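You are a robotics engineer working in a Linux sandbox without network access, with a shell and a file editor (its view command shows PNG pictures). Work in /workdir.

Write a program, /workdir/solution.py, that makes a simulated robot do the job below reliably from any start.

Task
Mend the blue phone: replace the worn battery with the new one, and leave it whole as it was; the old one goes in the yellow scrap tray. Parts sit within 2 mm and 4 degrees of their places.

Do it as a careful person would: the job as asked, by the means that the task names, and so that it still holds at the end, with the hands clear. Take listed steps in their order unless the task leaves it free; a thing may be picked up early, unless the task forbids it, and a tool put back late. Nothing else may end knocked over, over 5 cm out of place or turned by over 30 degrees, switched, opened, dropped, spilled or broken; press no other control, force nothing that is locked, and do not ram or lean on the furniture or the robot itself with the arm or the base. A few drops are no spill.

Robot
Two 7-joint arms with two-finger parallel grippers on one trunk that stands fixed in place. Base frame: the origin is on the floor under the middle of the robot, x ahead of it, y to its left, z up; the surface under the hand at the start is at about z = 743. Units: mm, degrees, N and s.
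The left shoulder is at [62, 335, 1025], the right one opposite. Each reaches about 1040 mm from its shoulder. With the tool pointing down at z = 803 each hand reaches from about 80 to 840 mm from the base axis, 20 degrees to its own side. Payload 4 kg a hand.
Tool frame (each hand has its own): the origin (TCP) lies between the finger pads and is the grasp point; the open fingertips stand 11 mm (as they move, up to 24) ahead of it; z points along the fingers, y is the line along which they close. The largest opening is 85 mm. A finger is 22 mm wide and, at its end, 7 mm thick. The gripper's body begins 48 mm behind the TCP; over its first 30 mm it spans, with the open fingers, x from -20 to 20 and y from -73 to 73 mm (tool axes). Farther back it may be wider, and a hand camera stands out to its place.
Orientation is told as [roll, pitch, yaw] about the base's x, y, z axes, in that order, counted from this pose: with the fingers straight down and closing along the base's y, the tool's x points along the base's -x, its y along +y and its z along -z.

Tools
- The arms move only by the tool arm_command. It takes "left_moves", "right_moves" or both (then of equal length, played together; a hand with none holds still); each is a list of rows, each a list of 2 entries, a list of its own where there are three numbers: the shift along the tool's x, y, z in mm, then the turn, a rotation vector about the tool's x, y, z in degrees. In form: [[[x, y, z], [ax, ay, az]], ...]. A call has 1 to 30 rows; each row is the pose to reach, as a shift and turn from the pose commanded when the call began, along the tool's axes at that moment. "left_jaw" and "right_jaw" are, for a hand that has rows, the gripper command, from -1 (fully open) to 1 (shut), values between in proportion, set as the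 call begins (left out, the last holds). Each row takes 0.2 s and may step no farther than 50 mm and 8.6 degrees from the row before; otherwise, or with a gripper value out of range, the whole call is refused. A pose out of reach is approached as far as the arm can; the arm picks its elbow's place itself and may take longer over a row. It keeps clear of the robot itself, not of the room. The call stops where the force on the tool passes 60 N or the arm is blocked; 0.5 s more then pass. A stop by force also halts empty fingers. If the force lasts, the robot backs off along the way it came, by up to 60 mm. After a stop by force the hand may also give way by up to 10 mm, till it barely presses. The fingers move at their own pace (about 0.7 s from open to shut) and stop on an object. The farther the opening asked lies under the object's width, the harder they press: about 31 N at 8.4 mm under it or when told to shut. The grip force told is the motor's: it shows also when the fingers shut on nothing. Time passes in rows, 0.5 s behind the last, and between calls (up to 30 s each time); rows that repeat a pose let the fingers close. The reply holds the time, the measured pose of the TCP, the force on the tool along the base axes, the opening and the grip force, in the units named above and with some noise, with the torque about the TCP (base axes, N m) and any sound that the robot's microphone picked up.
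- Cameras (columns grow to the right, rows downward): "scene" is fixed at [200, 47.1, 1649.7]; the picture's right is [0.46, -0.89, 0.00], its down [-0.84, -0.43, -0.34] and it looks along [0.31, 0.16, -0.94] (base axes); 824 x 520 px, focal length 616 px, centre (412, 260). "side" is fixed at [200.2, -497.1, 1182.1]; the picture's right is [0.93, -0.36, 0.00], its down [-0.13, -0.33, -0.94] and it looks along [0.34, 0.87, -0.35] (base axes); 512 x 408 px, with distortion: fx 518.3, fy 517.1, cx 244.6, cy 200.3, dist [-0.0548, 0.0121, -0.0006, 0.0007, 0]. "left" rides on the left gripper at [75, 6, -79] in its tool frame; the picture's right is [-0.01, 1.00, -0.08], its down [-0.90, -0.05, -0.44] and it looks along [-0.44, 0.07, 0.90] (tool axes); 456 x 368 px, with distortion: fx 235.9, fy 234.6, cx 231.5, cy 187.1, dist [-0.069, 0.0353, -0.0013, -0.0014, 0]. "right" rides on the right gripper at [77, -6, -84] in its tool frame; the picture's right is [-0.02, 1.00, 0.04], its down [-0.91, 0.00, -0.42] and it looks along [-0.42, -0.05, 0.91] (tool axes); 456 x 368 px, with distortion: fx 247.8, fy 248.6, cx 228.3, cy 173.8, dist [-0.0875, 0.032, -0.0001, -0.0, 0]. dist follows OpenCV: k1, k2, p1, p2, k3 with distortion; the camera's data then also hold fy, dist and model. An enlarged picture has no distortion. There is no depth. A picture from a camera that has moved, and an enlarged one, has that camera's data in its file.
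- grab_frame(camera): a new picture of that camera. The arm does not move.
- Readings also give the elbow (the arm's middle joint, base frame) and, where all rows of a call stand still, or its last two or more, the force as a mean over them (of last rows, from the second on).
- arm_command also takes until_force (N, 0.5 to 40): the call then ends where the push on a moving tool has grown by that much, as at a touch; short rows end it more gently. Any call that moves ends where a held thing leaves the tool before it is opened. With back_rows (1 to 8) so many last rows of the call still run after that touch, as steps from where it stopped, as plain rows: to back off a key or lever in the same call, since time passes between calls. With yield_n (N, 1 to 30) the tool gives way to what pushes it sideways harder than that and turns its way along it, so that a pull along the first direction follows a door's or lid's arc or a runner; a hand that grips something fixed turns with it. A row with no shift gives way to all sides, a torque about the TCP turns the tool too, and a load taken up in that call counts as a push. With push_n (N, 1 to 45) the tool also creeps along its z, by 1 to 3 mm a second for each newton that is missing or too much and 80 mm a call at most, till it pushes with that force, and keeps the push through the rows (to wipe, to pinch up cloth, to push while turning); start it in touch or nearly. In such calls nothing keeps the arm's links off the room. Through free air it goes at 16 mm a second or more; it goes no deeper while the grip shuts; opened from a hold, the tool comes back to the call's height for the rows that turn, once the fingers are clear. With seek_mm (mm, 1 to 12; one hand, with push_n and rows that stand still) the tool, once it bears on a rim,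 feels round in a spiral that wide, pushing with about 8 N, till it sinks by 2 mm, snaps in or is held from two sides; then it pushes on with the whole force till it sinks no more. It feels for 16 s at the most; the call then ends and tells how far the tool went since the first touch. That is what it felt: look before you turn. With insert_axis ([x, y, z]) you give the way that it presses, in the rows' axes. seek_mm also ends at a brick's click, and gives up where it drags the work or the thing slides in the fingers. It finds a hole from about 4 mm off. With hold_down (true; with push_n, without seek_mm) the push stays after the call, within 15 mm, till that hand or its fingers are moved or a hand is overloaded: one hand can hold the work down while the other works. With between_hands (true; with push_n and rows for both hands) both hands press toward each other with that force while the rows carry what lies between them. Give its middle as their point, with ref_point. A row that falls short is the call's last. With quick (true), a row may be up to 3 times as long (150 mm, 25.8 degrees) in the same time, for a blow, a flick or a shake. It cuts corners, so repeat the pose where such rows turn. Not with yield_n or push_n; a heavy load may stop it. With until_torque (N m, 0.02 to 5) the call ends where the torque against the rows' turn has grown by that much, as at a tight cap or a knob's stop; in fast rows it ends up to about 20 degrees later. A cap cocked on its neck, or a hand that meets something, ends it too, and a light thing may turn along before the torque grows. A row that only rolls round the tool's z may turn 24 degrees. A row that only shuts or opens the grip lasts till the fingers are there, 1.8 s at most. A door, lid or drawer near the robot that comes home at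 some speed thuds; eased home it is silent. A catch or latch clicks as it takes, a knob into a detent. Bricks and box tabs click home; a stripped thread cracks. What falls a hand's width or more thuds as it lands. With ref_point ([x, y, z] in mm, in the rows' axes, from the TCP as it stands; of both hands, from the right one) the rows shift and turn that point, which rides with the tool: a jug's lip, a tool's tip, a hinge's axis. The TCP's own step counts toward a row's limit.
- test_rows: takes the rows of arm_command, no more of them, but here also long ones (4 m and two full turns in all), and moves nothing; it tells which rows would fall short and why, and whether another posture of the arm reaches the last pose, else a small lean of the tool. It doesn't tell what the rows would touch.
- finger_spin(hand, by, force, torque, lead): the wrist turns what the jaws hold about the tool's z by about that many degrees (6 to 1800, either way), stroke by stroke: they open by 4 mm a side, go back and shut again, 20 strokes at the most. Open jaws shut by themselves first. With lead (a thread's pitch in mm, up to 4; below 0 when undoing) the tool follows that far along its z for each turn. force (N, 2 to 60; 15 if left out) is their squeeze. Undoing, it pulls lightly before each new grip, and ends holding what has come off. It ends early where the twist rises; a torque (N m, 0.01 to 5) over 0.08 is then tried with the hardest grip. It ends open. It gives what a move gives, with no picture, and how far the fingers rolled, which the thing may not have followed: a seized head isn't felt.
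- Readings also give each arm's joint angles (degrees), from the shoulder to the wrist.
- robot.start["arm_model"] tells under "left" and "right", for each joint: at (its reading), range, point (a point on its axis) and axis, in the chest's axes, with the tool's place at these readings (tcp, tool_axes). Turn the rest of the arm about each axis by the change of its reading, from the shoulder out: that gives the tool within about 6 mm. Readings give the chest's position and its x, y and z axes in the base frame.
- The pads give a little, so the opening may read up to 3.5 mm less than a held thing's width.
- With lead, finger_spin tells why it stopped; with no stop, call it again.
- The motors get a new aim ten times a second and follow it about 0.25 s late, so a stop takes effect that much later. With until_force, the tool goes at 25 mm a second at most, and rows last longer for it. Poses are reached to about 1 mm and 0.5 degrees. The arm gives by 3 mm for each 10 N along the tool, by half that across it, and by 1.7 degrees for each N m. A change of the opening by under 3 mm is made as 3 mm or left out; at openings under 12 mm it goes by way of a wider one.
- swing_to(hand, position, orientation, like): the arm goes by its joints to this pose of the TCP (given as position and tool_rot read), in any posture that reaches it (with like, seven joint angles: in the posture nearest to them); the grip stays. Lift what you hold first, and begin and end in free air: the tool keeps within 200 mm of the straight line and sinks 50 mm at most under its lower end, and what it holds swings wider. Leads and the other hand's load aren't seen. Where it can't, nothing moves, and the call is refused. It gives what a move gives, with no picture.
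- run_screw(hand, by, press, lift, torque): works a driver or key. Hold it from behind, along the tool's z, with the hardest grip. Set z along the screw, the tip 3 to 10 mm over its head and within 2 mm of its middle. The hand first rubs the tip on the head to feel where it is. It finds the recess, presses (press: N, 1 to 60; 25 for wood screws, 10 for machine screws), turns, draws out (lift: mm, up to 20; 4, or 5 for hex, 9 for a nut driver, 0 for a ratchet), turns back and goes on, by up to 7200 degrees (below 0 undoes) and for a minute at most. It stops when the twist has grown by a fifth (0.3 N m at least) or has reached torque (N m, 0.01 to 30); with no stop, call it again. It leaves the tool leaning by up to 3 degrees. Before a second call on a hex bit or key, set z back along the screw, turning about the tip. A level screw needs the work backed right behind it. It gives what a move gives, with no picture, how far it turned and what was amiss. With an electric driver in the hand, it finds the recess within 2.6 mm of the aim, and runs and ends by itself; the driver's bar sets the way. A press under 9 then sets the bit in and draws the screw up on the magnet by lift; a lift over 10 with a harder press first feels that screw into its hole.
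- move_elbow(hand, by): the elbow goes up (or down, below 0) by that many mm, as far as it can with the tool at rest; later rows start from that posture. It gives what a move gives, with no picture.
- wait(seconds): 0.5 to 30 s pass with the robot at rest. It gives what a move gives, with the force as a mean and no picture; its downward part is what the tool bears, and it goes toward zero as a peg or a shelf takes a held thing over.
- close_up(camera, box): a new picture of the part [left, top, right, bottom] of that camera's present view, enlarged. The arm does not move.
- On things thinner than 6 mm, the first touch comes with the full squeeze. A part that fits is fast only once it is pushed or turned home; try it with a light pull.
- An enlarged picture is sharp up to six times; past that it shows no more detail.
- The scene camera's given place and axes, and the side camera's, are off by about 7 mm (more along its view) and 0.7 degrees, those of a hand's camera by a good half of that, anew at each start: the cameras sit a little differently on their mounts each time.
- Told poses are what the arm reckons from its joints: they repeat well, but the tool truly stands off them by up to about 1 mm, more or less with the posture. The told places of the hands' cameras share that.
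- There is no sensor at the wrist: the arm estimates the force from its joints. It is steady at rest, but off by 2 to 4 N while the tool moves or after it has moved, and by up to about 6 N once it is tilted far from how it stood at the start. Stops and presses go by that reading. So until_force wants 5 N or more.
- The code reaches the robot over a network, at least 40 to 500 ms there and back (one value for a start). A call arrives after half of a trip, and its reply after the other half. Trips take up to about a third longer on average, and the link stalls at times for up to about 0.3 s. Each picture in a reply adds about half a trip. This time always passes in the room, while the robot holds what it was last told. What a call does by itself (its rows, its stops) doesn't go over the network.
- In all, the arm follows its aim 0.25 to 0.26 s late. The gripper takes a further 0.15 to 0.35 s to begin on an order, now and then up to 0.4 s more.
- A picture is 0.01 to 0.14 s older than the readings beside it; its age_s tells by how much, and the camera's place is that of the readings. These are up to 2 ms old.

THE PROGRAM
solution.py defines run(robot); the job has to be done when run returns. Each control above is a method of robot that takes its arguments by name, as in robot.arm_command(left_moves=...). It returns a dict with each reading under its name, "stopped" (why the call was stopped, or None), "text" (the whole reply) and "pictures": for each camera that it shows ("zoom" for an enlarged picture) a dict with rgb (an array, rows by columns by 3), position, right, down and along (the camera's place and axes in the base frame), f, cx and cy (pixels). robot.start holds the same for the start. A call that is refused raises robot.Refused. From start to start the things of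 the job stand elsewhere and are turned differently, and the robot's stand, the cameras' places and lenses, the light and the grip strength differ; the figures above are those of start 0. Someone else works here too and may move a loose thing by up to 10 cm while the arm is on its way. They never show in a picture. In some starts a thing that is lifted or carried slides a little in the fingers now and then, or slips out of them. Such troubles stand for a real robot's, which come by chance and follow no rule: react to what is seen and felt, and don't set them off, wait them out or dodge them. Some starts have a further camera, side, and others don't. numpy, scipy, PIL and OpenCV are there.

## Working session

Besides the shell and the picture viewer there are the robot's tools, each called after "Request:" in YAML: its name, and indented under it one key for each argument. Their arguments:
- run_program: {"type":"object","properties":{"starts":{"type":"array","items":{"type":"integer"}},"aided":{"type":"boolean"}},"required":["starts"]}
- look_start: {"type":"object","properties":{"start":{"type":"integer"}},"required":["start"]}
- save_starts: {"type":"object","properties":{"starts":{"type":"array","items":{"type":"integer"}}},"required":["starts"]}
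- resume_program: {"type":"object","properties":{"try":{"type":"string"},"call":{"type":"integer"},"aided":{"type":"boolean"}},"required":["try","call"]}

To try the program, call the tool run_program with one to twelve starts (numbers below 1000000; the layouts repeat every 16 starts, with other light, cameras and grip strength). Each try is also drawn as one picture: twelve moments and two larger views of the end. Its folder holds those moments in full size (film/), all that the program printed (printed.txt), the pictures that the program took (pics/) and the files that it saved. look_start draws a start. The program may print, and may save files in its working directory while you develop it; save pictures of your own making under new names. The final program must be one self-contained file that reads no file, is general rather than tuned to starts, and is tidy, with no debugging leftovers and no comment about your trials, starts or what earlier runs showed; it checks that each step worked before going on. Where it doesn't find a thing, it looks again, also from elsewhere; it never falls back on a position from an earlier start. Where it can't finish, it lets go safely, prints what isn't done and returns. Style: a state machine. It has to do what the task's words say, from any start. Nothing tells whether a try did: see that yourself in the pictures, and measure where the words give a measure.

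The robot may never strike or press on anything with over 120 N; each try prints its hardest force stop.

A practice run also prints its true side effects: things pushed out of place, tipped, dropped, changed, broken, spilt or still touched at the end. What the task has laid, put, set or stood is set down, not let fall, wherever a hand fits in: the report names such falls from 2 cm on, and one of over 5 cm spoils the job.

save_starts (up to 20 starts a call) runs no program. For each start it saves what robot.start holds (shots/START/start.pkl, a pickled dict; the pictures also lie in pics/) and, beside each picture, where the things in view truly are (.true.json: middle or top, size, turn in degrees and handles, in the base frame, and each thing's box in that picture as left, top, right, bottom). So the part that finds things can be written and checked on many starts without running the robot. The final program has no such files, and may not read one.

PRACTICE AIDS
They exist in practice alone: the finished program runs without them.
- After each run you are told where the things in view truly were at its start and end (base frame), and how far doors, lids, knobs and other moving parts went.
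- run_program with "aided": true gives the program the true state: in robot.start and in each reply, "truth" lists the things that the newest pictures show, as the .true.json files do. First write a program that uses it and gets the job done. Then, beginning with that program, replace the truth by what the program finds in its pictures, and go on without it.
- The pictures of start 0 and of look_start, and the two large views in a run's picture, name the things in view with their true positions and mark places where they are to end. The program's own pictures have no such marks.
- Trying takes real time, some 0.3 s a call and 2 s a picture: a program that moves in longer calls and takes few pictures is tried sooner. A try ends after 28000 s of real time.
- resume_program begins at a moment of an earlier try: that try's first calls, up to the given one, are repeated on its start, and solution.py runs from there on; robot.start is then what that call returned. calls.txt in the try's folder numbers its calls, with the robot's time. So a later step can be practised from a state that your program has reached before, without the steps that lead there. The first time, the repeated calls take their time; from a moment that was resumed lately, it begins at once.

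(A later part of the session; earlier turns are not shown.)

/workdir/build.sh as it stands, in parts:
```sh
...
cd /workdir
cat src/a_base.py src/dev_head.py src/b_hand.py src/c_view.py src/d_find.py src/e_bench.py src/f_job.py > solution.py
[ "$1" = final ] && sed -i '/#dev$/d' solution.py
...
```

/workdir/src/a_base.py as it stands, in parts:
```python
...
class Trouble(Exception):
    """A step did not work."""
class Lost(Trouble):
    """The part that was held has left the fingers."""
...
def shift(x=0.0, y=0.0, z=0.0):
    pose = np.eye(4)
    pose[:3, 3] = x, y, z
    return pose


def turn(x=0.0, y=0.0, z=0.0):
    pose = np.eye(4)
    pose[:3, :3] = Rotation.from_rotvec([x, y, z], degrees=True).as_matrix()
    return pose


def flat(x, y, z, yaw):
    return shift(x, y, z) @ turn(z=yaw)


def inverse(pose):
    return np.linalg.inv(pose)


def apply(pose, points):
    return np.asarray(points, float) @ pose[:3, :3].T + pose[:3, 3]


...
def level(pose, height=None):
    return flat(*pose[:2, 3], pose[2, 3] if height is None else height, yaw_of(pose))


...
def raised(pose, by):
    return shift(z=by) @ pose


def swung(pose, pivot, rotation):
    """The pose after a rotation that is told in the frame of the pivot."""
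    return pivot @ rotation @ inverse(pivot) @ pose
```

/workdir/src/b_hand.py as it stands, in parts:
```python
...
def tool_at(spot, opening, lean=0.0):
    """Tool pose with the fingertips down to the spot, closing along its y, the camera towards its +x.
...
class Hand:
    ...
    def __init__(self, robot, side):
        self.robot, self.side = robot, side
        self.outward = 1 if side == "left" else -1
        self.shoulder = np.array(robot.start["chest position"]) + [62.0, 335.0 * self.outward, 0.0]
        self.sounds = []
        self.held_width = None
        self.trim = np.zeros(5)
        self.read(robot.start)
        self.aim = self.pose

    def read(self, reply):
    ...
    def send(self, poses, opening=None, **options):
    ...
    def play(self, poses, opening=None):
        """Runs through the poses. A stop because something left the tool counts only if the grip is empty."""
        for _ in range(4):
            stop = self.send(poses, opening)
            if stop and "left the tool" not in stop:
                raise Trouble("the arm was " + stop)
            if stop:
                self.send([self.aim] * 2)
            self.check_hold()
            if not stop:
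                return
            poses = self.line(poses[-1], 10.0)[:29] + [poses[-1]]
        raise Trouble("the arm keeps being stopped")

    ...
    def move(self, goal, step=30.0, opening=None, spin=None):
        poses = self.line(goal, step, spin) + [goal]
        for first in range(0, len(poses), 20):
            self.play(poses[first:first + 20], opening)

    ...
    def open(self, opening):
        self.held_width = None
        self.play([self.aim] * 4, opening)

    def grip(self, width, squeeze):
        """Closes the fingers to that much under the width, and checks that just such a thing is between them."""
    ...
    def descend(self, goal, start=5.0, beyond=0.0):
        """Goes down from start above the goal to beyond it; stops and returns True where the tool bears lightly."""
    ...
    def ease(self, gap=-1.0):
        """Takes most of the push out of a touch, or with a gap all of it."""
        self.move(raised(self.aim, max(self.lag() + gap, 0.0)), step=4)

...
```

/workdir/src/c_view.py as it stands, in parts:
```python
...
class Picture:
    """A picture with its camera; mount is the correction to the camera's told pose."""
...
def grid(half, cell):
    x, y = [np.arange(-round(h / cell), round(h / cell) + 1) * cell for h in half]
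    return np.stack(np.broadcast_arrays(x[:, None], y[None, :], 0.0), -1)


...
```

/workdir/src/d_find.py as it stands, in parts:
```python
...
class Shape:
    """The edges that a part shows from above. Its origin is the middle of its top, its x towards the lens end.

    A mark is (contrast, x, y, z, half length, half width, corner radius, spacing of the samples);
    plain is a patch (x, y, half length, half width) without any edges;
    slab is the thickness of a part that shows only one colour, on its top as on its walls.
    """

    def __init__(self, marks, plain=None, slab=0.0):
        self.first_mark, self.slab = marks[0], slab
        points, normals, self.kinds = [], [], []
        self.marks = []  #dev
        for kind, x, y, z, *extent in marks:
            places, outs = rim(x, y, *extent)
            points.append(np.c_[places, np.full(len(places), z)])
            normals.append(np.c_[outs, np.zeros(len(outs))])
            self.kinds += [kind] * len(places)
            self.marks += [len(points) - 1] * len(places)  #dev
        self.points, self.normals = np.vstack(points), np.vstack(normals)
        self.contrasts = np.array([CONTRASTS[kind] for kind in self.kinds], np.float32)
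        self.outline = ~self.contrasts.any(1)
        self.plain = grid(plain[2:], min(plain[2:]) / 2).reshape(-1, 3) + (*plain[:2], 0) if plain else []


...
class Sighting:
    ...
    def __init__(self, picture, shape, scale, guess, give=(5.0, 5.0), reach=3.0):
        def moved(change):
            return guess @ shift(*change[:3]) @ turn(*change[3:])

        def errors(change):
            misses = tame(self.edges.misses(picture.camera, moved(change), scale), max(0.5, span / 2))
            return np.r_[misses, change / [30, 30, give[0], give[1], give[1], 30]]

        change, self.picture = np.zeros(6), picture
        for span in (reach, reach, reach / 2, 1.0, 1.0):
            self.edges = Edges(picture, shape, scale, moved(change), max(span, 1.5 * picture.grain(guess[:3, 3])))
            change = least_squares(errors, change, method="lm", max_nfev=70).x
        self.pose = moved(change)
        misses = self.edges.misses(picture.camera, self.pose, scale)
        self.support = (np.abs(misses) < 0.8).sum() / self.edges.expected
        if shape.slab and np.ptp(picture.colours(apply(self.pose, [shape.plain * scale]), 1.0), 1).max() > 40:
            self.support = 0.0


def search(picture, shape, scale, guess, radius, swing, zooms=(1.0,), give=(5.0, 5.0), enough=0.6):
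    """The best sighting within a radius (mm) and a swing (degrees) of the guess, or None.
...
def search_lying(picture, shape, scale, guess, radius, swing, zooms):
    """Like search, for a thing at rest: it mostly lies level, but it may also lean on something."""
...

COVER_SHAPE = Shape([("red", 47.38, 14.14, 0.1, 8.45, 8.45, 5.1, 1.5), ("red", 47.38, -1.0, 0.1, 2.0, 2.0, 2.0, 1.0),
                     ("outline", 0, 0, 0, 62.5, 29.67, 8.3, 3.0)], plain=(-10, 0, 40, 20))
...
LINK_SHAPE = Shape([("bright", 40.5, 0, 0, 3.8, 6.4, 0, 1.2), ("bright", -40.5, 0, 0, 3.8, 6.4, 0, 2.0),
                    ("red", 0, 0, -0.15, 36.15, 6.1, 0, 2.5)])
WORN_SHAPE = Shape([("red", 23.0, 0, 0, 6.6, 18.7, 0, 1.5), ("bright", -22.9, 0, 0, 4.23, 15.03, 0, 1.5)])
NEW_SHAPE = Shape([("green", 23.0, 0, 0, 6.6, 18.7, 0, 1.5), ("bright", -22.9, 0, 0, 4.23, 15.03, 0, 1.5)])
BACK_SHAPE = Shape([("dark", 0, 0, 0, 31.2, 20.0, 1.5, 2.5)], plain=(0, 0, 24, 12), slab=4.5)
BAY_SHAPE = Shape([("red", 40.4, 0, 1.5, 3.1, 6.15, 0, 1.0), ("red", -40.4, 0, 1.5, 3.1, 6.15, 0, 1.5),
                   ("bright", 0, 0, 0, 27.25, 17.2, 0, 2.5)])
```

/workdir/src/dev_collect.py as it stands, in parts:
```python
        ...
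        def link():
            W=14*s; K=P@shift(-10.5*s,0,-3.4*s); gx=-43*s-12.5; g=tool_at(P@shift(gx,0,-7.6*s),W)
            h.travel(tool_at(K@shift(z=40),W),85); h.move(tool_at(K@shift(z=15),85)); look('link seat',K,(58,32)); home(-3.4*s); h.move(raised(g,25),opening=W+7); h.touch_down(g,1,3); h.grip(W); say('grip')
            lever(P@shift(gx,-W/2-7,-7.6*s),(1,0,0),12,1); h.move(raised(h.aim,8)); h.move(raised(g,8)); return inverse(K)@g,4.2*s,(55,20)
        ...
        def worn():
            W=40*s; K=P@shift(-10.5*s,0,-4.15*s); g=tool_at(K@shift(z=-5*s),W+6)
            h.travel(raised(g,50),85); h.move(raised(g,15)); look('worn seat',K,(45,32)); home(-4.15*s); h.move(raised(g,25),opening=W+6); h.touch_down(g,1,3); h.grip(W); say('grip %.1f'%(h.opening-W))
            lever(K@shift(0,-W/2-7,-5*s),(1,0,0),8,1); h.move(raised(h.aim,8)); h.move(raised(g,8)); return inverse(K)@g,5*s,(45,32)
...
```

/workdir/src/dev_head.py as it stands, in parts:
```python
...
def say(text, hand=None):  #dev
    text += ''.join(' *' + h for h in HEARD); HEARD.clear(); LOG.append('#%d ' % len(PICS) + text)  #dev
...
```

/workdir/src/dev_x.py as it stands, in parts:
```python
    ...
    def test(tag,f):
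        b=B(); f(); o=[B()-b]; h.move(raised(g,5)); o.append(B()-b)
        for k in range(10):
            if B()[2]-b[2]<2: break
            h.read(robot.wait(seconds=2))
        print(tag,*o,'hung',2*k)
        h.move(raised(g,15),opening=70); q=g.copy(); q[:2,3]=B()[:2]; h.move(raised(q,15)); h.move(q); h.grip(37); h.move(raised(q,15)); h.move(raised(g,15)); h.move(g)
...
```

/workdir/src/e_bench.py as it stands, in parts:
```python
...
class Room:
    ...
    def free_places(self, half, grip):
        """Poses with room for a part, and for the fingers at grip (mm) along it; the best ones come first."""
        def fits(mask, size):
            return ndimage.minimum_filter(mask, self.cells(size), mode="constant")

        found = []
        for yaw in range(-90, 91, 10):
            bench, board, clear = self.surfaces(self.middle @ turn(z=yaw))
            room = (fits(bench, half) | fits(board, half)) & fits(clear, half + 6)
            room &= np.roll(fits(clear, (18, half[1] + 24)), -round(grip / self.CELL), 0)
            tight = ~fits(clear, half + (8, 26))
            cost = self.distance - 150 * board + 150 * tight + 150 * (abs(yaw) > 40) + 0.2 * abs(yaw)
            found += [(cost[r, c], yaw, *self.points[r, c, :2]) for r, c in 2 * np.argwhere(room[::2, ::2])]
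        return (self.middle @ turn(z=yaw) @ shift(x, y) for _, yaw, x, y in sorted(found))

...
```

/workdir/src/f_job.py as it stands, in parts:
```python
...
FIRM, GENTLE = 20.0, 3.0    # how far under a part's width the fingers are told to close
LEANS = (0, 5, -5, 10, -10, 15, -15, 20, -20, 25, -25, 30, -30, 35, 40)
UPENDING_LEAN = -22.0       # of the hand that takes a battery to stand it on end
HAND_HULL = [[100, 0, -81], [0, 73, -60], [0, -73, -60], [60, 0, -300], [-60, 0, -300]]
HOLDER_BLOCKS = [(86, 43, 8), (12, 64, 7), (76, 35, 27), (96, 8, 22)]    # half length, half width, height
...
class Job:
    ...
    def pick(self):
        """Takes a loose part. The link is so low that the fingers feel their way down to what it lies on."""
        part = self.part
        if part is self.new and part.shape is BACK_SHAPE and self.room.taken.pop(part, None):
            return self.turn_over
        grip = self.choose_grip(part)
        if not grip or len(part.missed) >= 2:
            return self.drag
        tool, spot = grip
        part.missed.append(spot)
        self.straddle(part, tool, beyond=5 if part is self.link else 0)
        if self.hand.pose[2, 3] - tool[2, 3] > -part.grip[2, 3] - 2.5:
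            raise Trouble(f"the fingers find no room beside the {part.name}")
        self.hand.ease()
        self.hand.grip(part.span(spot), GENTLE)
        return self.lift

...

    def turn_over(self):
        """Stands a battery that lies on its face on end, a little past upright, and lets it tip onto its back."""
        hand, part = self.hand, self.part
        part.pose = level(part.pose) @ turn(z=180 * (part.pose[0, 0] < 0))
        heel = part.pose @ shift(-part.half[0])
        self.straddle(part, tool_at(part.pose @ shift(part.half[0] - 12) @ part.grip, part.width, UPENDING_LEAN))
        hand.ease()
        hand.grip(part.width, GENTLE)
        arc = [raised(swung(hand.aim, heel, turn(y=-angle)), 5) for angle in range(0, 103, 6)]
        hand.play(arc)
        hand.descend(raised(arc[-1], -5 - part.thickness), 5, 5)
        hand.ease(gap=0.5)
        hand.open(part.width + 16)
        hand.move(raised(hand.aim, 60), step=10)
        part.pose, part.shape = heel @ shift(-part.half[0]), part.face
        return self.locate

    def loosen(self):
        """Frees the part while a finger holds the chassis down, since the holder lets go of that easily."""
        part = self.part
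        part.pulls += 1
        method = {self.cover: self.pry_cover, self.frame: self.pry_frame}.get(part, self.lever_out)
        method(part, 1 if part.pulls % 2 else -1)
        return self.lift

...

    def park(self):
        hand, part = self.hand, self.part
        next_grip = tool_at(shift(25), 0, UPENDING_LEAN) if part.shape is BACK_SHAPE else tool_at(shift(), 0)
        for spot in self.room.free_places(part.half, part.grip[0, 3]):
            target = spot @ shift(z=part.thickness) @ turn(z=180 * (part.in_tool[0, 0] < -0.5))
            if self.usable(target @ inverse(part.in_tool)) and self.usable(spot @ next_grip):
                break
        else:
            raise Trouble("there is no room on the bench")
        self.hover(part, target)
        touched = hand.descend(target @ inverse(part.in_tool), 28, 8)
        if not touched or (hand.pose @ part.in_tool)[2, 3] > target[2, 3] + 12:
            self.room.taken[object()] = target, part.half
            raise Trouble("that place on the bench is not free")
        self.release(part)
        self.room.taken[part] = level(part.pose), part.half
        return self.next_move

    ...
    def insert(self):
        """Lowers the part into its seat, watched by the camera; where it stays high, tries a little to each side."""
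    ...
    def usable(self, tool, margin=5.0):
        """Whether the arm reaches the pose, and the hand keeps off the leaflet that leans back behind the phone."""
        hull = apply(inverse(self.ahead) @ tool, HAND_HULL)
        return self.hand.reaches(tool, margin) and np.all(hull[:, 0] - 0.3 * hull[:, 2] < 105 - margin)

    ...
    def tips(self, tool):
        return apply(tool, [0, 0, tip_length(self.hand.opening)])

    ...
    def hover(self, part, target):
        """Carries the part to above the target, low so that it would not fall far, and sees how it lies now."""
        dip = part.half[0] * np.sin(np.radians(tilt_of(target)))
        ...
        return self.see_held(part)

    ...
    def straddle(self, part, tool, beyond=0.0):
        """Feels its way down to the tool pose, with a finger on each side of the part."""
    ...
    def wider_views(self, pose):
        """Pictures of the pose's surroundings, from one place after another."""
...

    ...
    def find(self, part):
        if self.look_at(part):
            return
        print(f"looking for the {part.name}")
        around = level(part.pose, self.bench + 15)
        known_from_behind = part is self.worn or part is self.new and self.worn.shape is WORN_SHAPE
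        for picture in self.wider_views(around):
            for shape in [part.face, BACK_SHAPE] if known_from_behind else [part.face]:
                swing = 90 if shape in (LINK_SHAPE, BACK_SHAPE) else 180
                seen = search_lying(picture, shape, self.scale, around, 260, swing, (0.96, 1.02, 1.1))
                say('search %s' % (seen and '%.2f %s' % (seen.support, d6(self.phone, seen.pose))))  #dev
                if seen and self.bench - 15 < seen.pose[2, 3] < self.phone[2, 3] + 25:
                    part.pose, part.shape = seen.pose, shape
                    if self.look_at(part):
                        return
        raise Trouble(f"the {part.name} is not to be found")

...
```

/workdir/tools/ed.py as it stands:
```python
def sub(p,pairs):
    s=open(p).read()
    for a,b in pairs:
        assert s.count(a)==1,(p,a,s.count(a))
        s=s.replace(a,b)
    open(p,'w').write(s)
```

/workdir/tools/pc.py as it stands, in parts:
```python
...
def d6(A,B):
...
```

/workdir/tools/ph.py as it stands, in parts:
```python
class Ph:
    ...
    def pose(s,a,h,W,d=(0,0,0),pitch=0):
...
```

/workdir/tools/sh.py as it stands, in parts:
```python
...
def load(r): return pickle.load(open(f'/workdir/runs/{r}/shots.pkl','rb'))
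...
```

```bash
cd /workdir && python3 - <<'EOF'
import sys; sys.path.insert(0,'tools')
from ed import sub
sub('src/d_find.py',[
('''    slab is the thickness of a part that shows only one colour, on its top as on its walls.
    """

    def __init__(self, marks, plain=None, slab=0.0):
        self.first_mark, self.slab = marks[0], slab
''','''    slab is the thickness of a part that shows only one colour, on its top as on its walls;
    a shape that looks the same after a half turn has a swing of 90 degrees;
    test judges a sighting by its colours.
    """

    def __init__(self, marks, plain=None, slab=0.0, swing=180, test=lambda sighting: True):
        self.first_mark, self.slab, self.swing, self.test = marks[0], slab, swing, test
'''),
("        change, self.picture = np.zeros(6), picture\n","        change, self.picture, self.scale = np.zeros(6), picture, scale\n"),
('''        self.support = (np.abs(misses) < 0.8).sum() / self.edges.expected
        if shape.slab and np.ptp(picture.colours(apply(self.pose, [shape.plain * scale]), 1.0), 1).max() > 40:
            self.support = 0.0
''','''        self.support = (np.abs(misses) < 0.8).sum() / self.edges.expected if shape.test(self) else 0.0

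    def colours(self, points):
        return self.picture.colours(apply(self.pose, np.reshape(points, (1, -1, 3)) * self.scale), 1.0)[0]
'''),
('''COVER_SHAPE = Shape(''','''def is_blank(battery):
    return np.ptp(battery.colours(grid((24, 12), 6)), axis=0).max() < 40


def shows_caps(link):
    """Whether the link shows the metal caps of its plugs, which are much bluer than its amber strip."""
    strip, *ends = link.colours([[0, 0, 0], [40.5, 0, 0], [-40.5, 0, 0]])
    return max(end[2] for end in ends) > 0.62 * strip[0]


COVER_SHAPE = Shape('''),
('''("red", 0, 0, -0.15, 36.15, 6.1, 0, 2.5)])
''','''("red", 0, 0, -0.15, 36.15, 6.1, 0, 2.5)], swing=90, test=shows_caps)
'''),
('''BACK_SHAPE = Shape([("dark", 0, 0, 0, 31.2, 20.0, 1.5, 2.5)], plain=(0, 0, 24, 12), slab=4.5)
''',''),
('''                   ("bright", 0, 0, 0, 27.25, 17.2, 0, 2.5)])
''','''                   ("bright", 0, 0, 0, 27.25, 17.2, 0, 2.5)])
LINK_BACK = Shape([("red", 0, 0, -3.9, 36.15, 6.1, 0, 2.0)], swing=90, test=lambda link: not shows_caps(link))
BATTERY_BACK = Shape([("dark", 0, 0, 0, 31.2, 20, 1.5, 2.5)], plain=(0, 0, 24, 12), slab=4.5, swing=90, test=is_blank)
BACKS = {LINK_SHAPE: LINK_BACK, WORN_SHAPE: BATTERY_BACK, NEW_SHAPE: BATTERY_BACK}
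'''),
])
sub('src/e_bench.py',[
("        found = []\n        for yaw","        found, footing = [], half + max(0, 25 - half[1])    # a narrow part would tip off an edge\n        for yaw"),
("(fits(bench, half) | fits(board, half))","(fits(bench, footing) | fits(board, footing))")])
s=open('src/f_job.py').read()
i=s.index('    def turn_over(self'); j=s.index('    def loosen(self')
s=s[:i]+'''    def turn_over(self):
        """Stands a part that lies on its face on end, lowers it well past upright and lets it tip onto its back."""
        hand, part = self.hand, self.part
        if (inverse(self.room.taken.pop(part)[0]) @ part.pose)[0, 0] < 0:
            part.pose = part.pose @ turn(z=180)
        heel = level(part.pose) @ shift(-part.half[0])
        self.straddle(part, tool_at(heel @ shift(part.length - 10, 0, -part.thickness), part.width, UPENDING_LEAN), 5)
        hand.ease()
        hand.grip(part.width, GENTLE)
        hand.play([raised(swung(hand.aim, heel, turn(y=-angle)), 5) for angle in range(0, 103, 6)])
        hand.descend(raised(hand.aim, -5 - part.thickness), 5, 5)
        along = np.sqrt((part.length - 8) ** 2 - UPENDED_HEIGHT ** 2)
        lowest = apply(heel, [-along, 0, UPENDED_HEIGHT - part.thickness])
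        hand.move(shift(*lowest - self.tips(hand.aim)) @ hand.aim, step=4)
        say('laid F%s %.1f' % (hand.force.round(), hand.opening))  #dev
        hand.open(part.width + 16)
        hand.move(raised(hand.aim, 60), step=10)
        part.pose, part.shape = heel @ shift(-part.half[0]), part.face
        return self.locate

'''+s[j:]
i=s.index('    def park(self'); j=s.index('        self.hover(part, target)\n        touched = hand.descend(target @ inverse(part.in_tool), 28')
s=s[:i]+'''    def bench_target(self, part):
        """A free place from which the part can be taken again; one that is upside down needs room to tip over."""
        over = part.shape is not part.face
        regrip = tool_at(shift(part.half[0]), 0, UPENDING_LEAN) if over else tool_at(shift(), 0)
        ahead = part.half[0] * over
        for spot in self.room.free_places(part.half + (ahead, 0), part.grip[0, 3] + ahead):
            target = spot @ shift(ahead, 0, part.thickness)
            if self.usable(self.as_held(part, target) @ inverse(part.in_tool)) and self.usable(target @ regrip):
                return target
        raise Trouble("there is no room on the bench")

    def as_held(self, part, target):
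        """The target, with a half turn if the part lies the other way round in the fingers."""
        return target @ turn(z=180 * (part.in_tool[0, 0] < -0.5))

    def park(self):
        """Lays the part down on the parts board or the bare bench."""
        hand, part = self.hand, self.part
        spot = self.bench_target(part)
        target = self.as_held(part, spot)
'''+s[j:]
open('src/f_job.py','w').write(s)
sub('src/f_job.py',[
("UPENDING_LEAN = -22.0       # of the hand that takes a battery to stand it on end\n","UPENDING_LEAN = -22.0       # of the hand that takes a part to stand it on end\nUPENDED_HEIGHT = 46.0       # of the fingertips while that hand lies almost level\n"),
("self.room.taken[part] = level(part.pose), part.half","self.room.taken[part] = spot, part.half"),
("        if part is self.new and part.shape is BACK_SHAPE and self.room.taken.pop(part, None):\n","        if part.shape is not part.face and part in self.room.taken:\n"),
('''        known_from_behind = part is self.worn or part is self.new and self.worn.shape is WORN_SHAPE
        for picture in self.wider_views(around):
            for shape in [part.face, BACK_SHAPE] if known_from_behind else [part.face]:
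                swing = 90 if shape in (LINK_SHAPE, BACK_SHAPE) else 180
                seen = search_lying(picture, shape, self.scale, around, 260, swing, (0.96, 1.02, 1.1))
''','''        mistakable = part is self.new and self.worn.shape is BATTERY_BACK
        shapes = [part.face, BACKS[part.face]] if part.face in BACKS and not mistakable else [part.face]
        for picture in self.wider_views(around):
            for shape in shapes:
                seen = search_lying(picture, shape, self.scale, around, 260, shape.swing, (0.96, 1.02, 1.1))
'''),
])
sub('src/b_hand.py',[("            self.held_width = None\n            raise Lost(","            self.held_width = None\n            say('lost z%.0f w%.1f %s' % (self.pose[2, 3], self.opening, getattr(self, 'laststop', None)))  #dev\n            raise Lost("),
("            if stop:\n                self.send([self.aim] * 2)\n","            self.laststop = stop and 'stop at z%.0f' % self.pose[2, 3]  #dev\n            if stop:\n                self.send([self.aim] * 2)\n")])
EOF
cat > tools/bk2.py <<'EOF'
exec(open('/workdir/tools/pc.py').read())
import re
def get(r,k):
    P=pickle.load(open(f'/workdir/runs/{r}/pics.pkl','rb')); L=open(f'/workdir/runs/{r}/log.txt').read()
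    return Picture(P[k-1][1],P[k-1][2]),float(re.search(r'cal s([\d.]+)',L)[1])
for r,k,g,rad,sw in [('045_start130',43,flat(455,190,738,40),14,10),('045_start130',40,flat(455,190,738,40),60,90)]+[('045_start130',k,flat(455,190,749,0),260,90) for k in (44,45,46,47)]+[('045_start129',k,flat(585,450,760,0),260,90) for k in (40,41,42,43)]+[('036_start103',40,flat(650,100,762,0),260,90)]:
    pic,s=get(r,k)
    print(r,k,[a and (d6(np.eye(4),a.pose).round().tolist(),round(float(a.support),2)) for a in (search_lying(pic,sh,s,g,rad,sw,(0.96,1.02,1.1)) for sh in (LINK_SHAPE,LINK_BACK))])
EOF
./build.sh; python3 tools/bk2.py; grep "cal s" runs/045_start130/log.txt | cut -c1-60
```

```text
1404 solution.py
045_start130 43 [None, ([458.0, 192.0, 740.0, 2.0, -1.0, 45.0], 1.0)]
045_start130 40 [([466.0, 184.0, 740.0, 0.0, -0.0, 40.0], 1.0), None]
045_start130 44 [None, ([459.0, 193.0, 739.0, -0.0, 0.0, 46.0], 1.0)]
045_start130 45 [None, ([458.0, 192.0, 741.0, 1.0, -2.0, 46.0], 1.0)]
045_start130 46 [None, ([459.0, 193.0, 739.0, -3.0, -2.0, 46.0], 1.0)]
045_start130 47 [None, ([459.0, 194.0, 740.0, -1.0, 2.0, 46.0], 1.0)]
045_start129 40 [None, ([581.0, 670.0, 767.0, 11.0, -10.0, 10.0], 0.78)]
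045_start129 41 [None, ([582.0, 701.0, 693.0, -16.0, -0.0, 19.0], 0.8)]
045_start129 42 [None, None]
045_start129 43 [None, ([609.0, 486.0, 726.0, -4.0, -7.0, -2.0], 0.9)]
036_start103 40 [([670.0, 185.0, 752.0, 2.0, 2.0, 15.0], 1.0), None]
#6 cal s1.002 left (569.7 107.9 772.5 -.2) mount (-.6 -.8 -4
```

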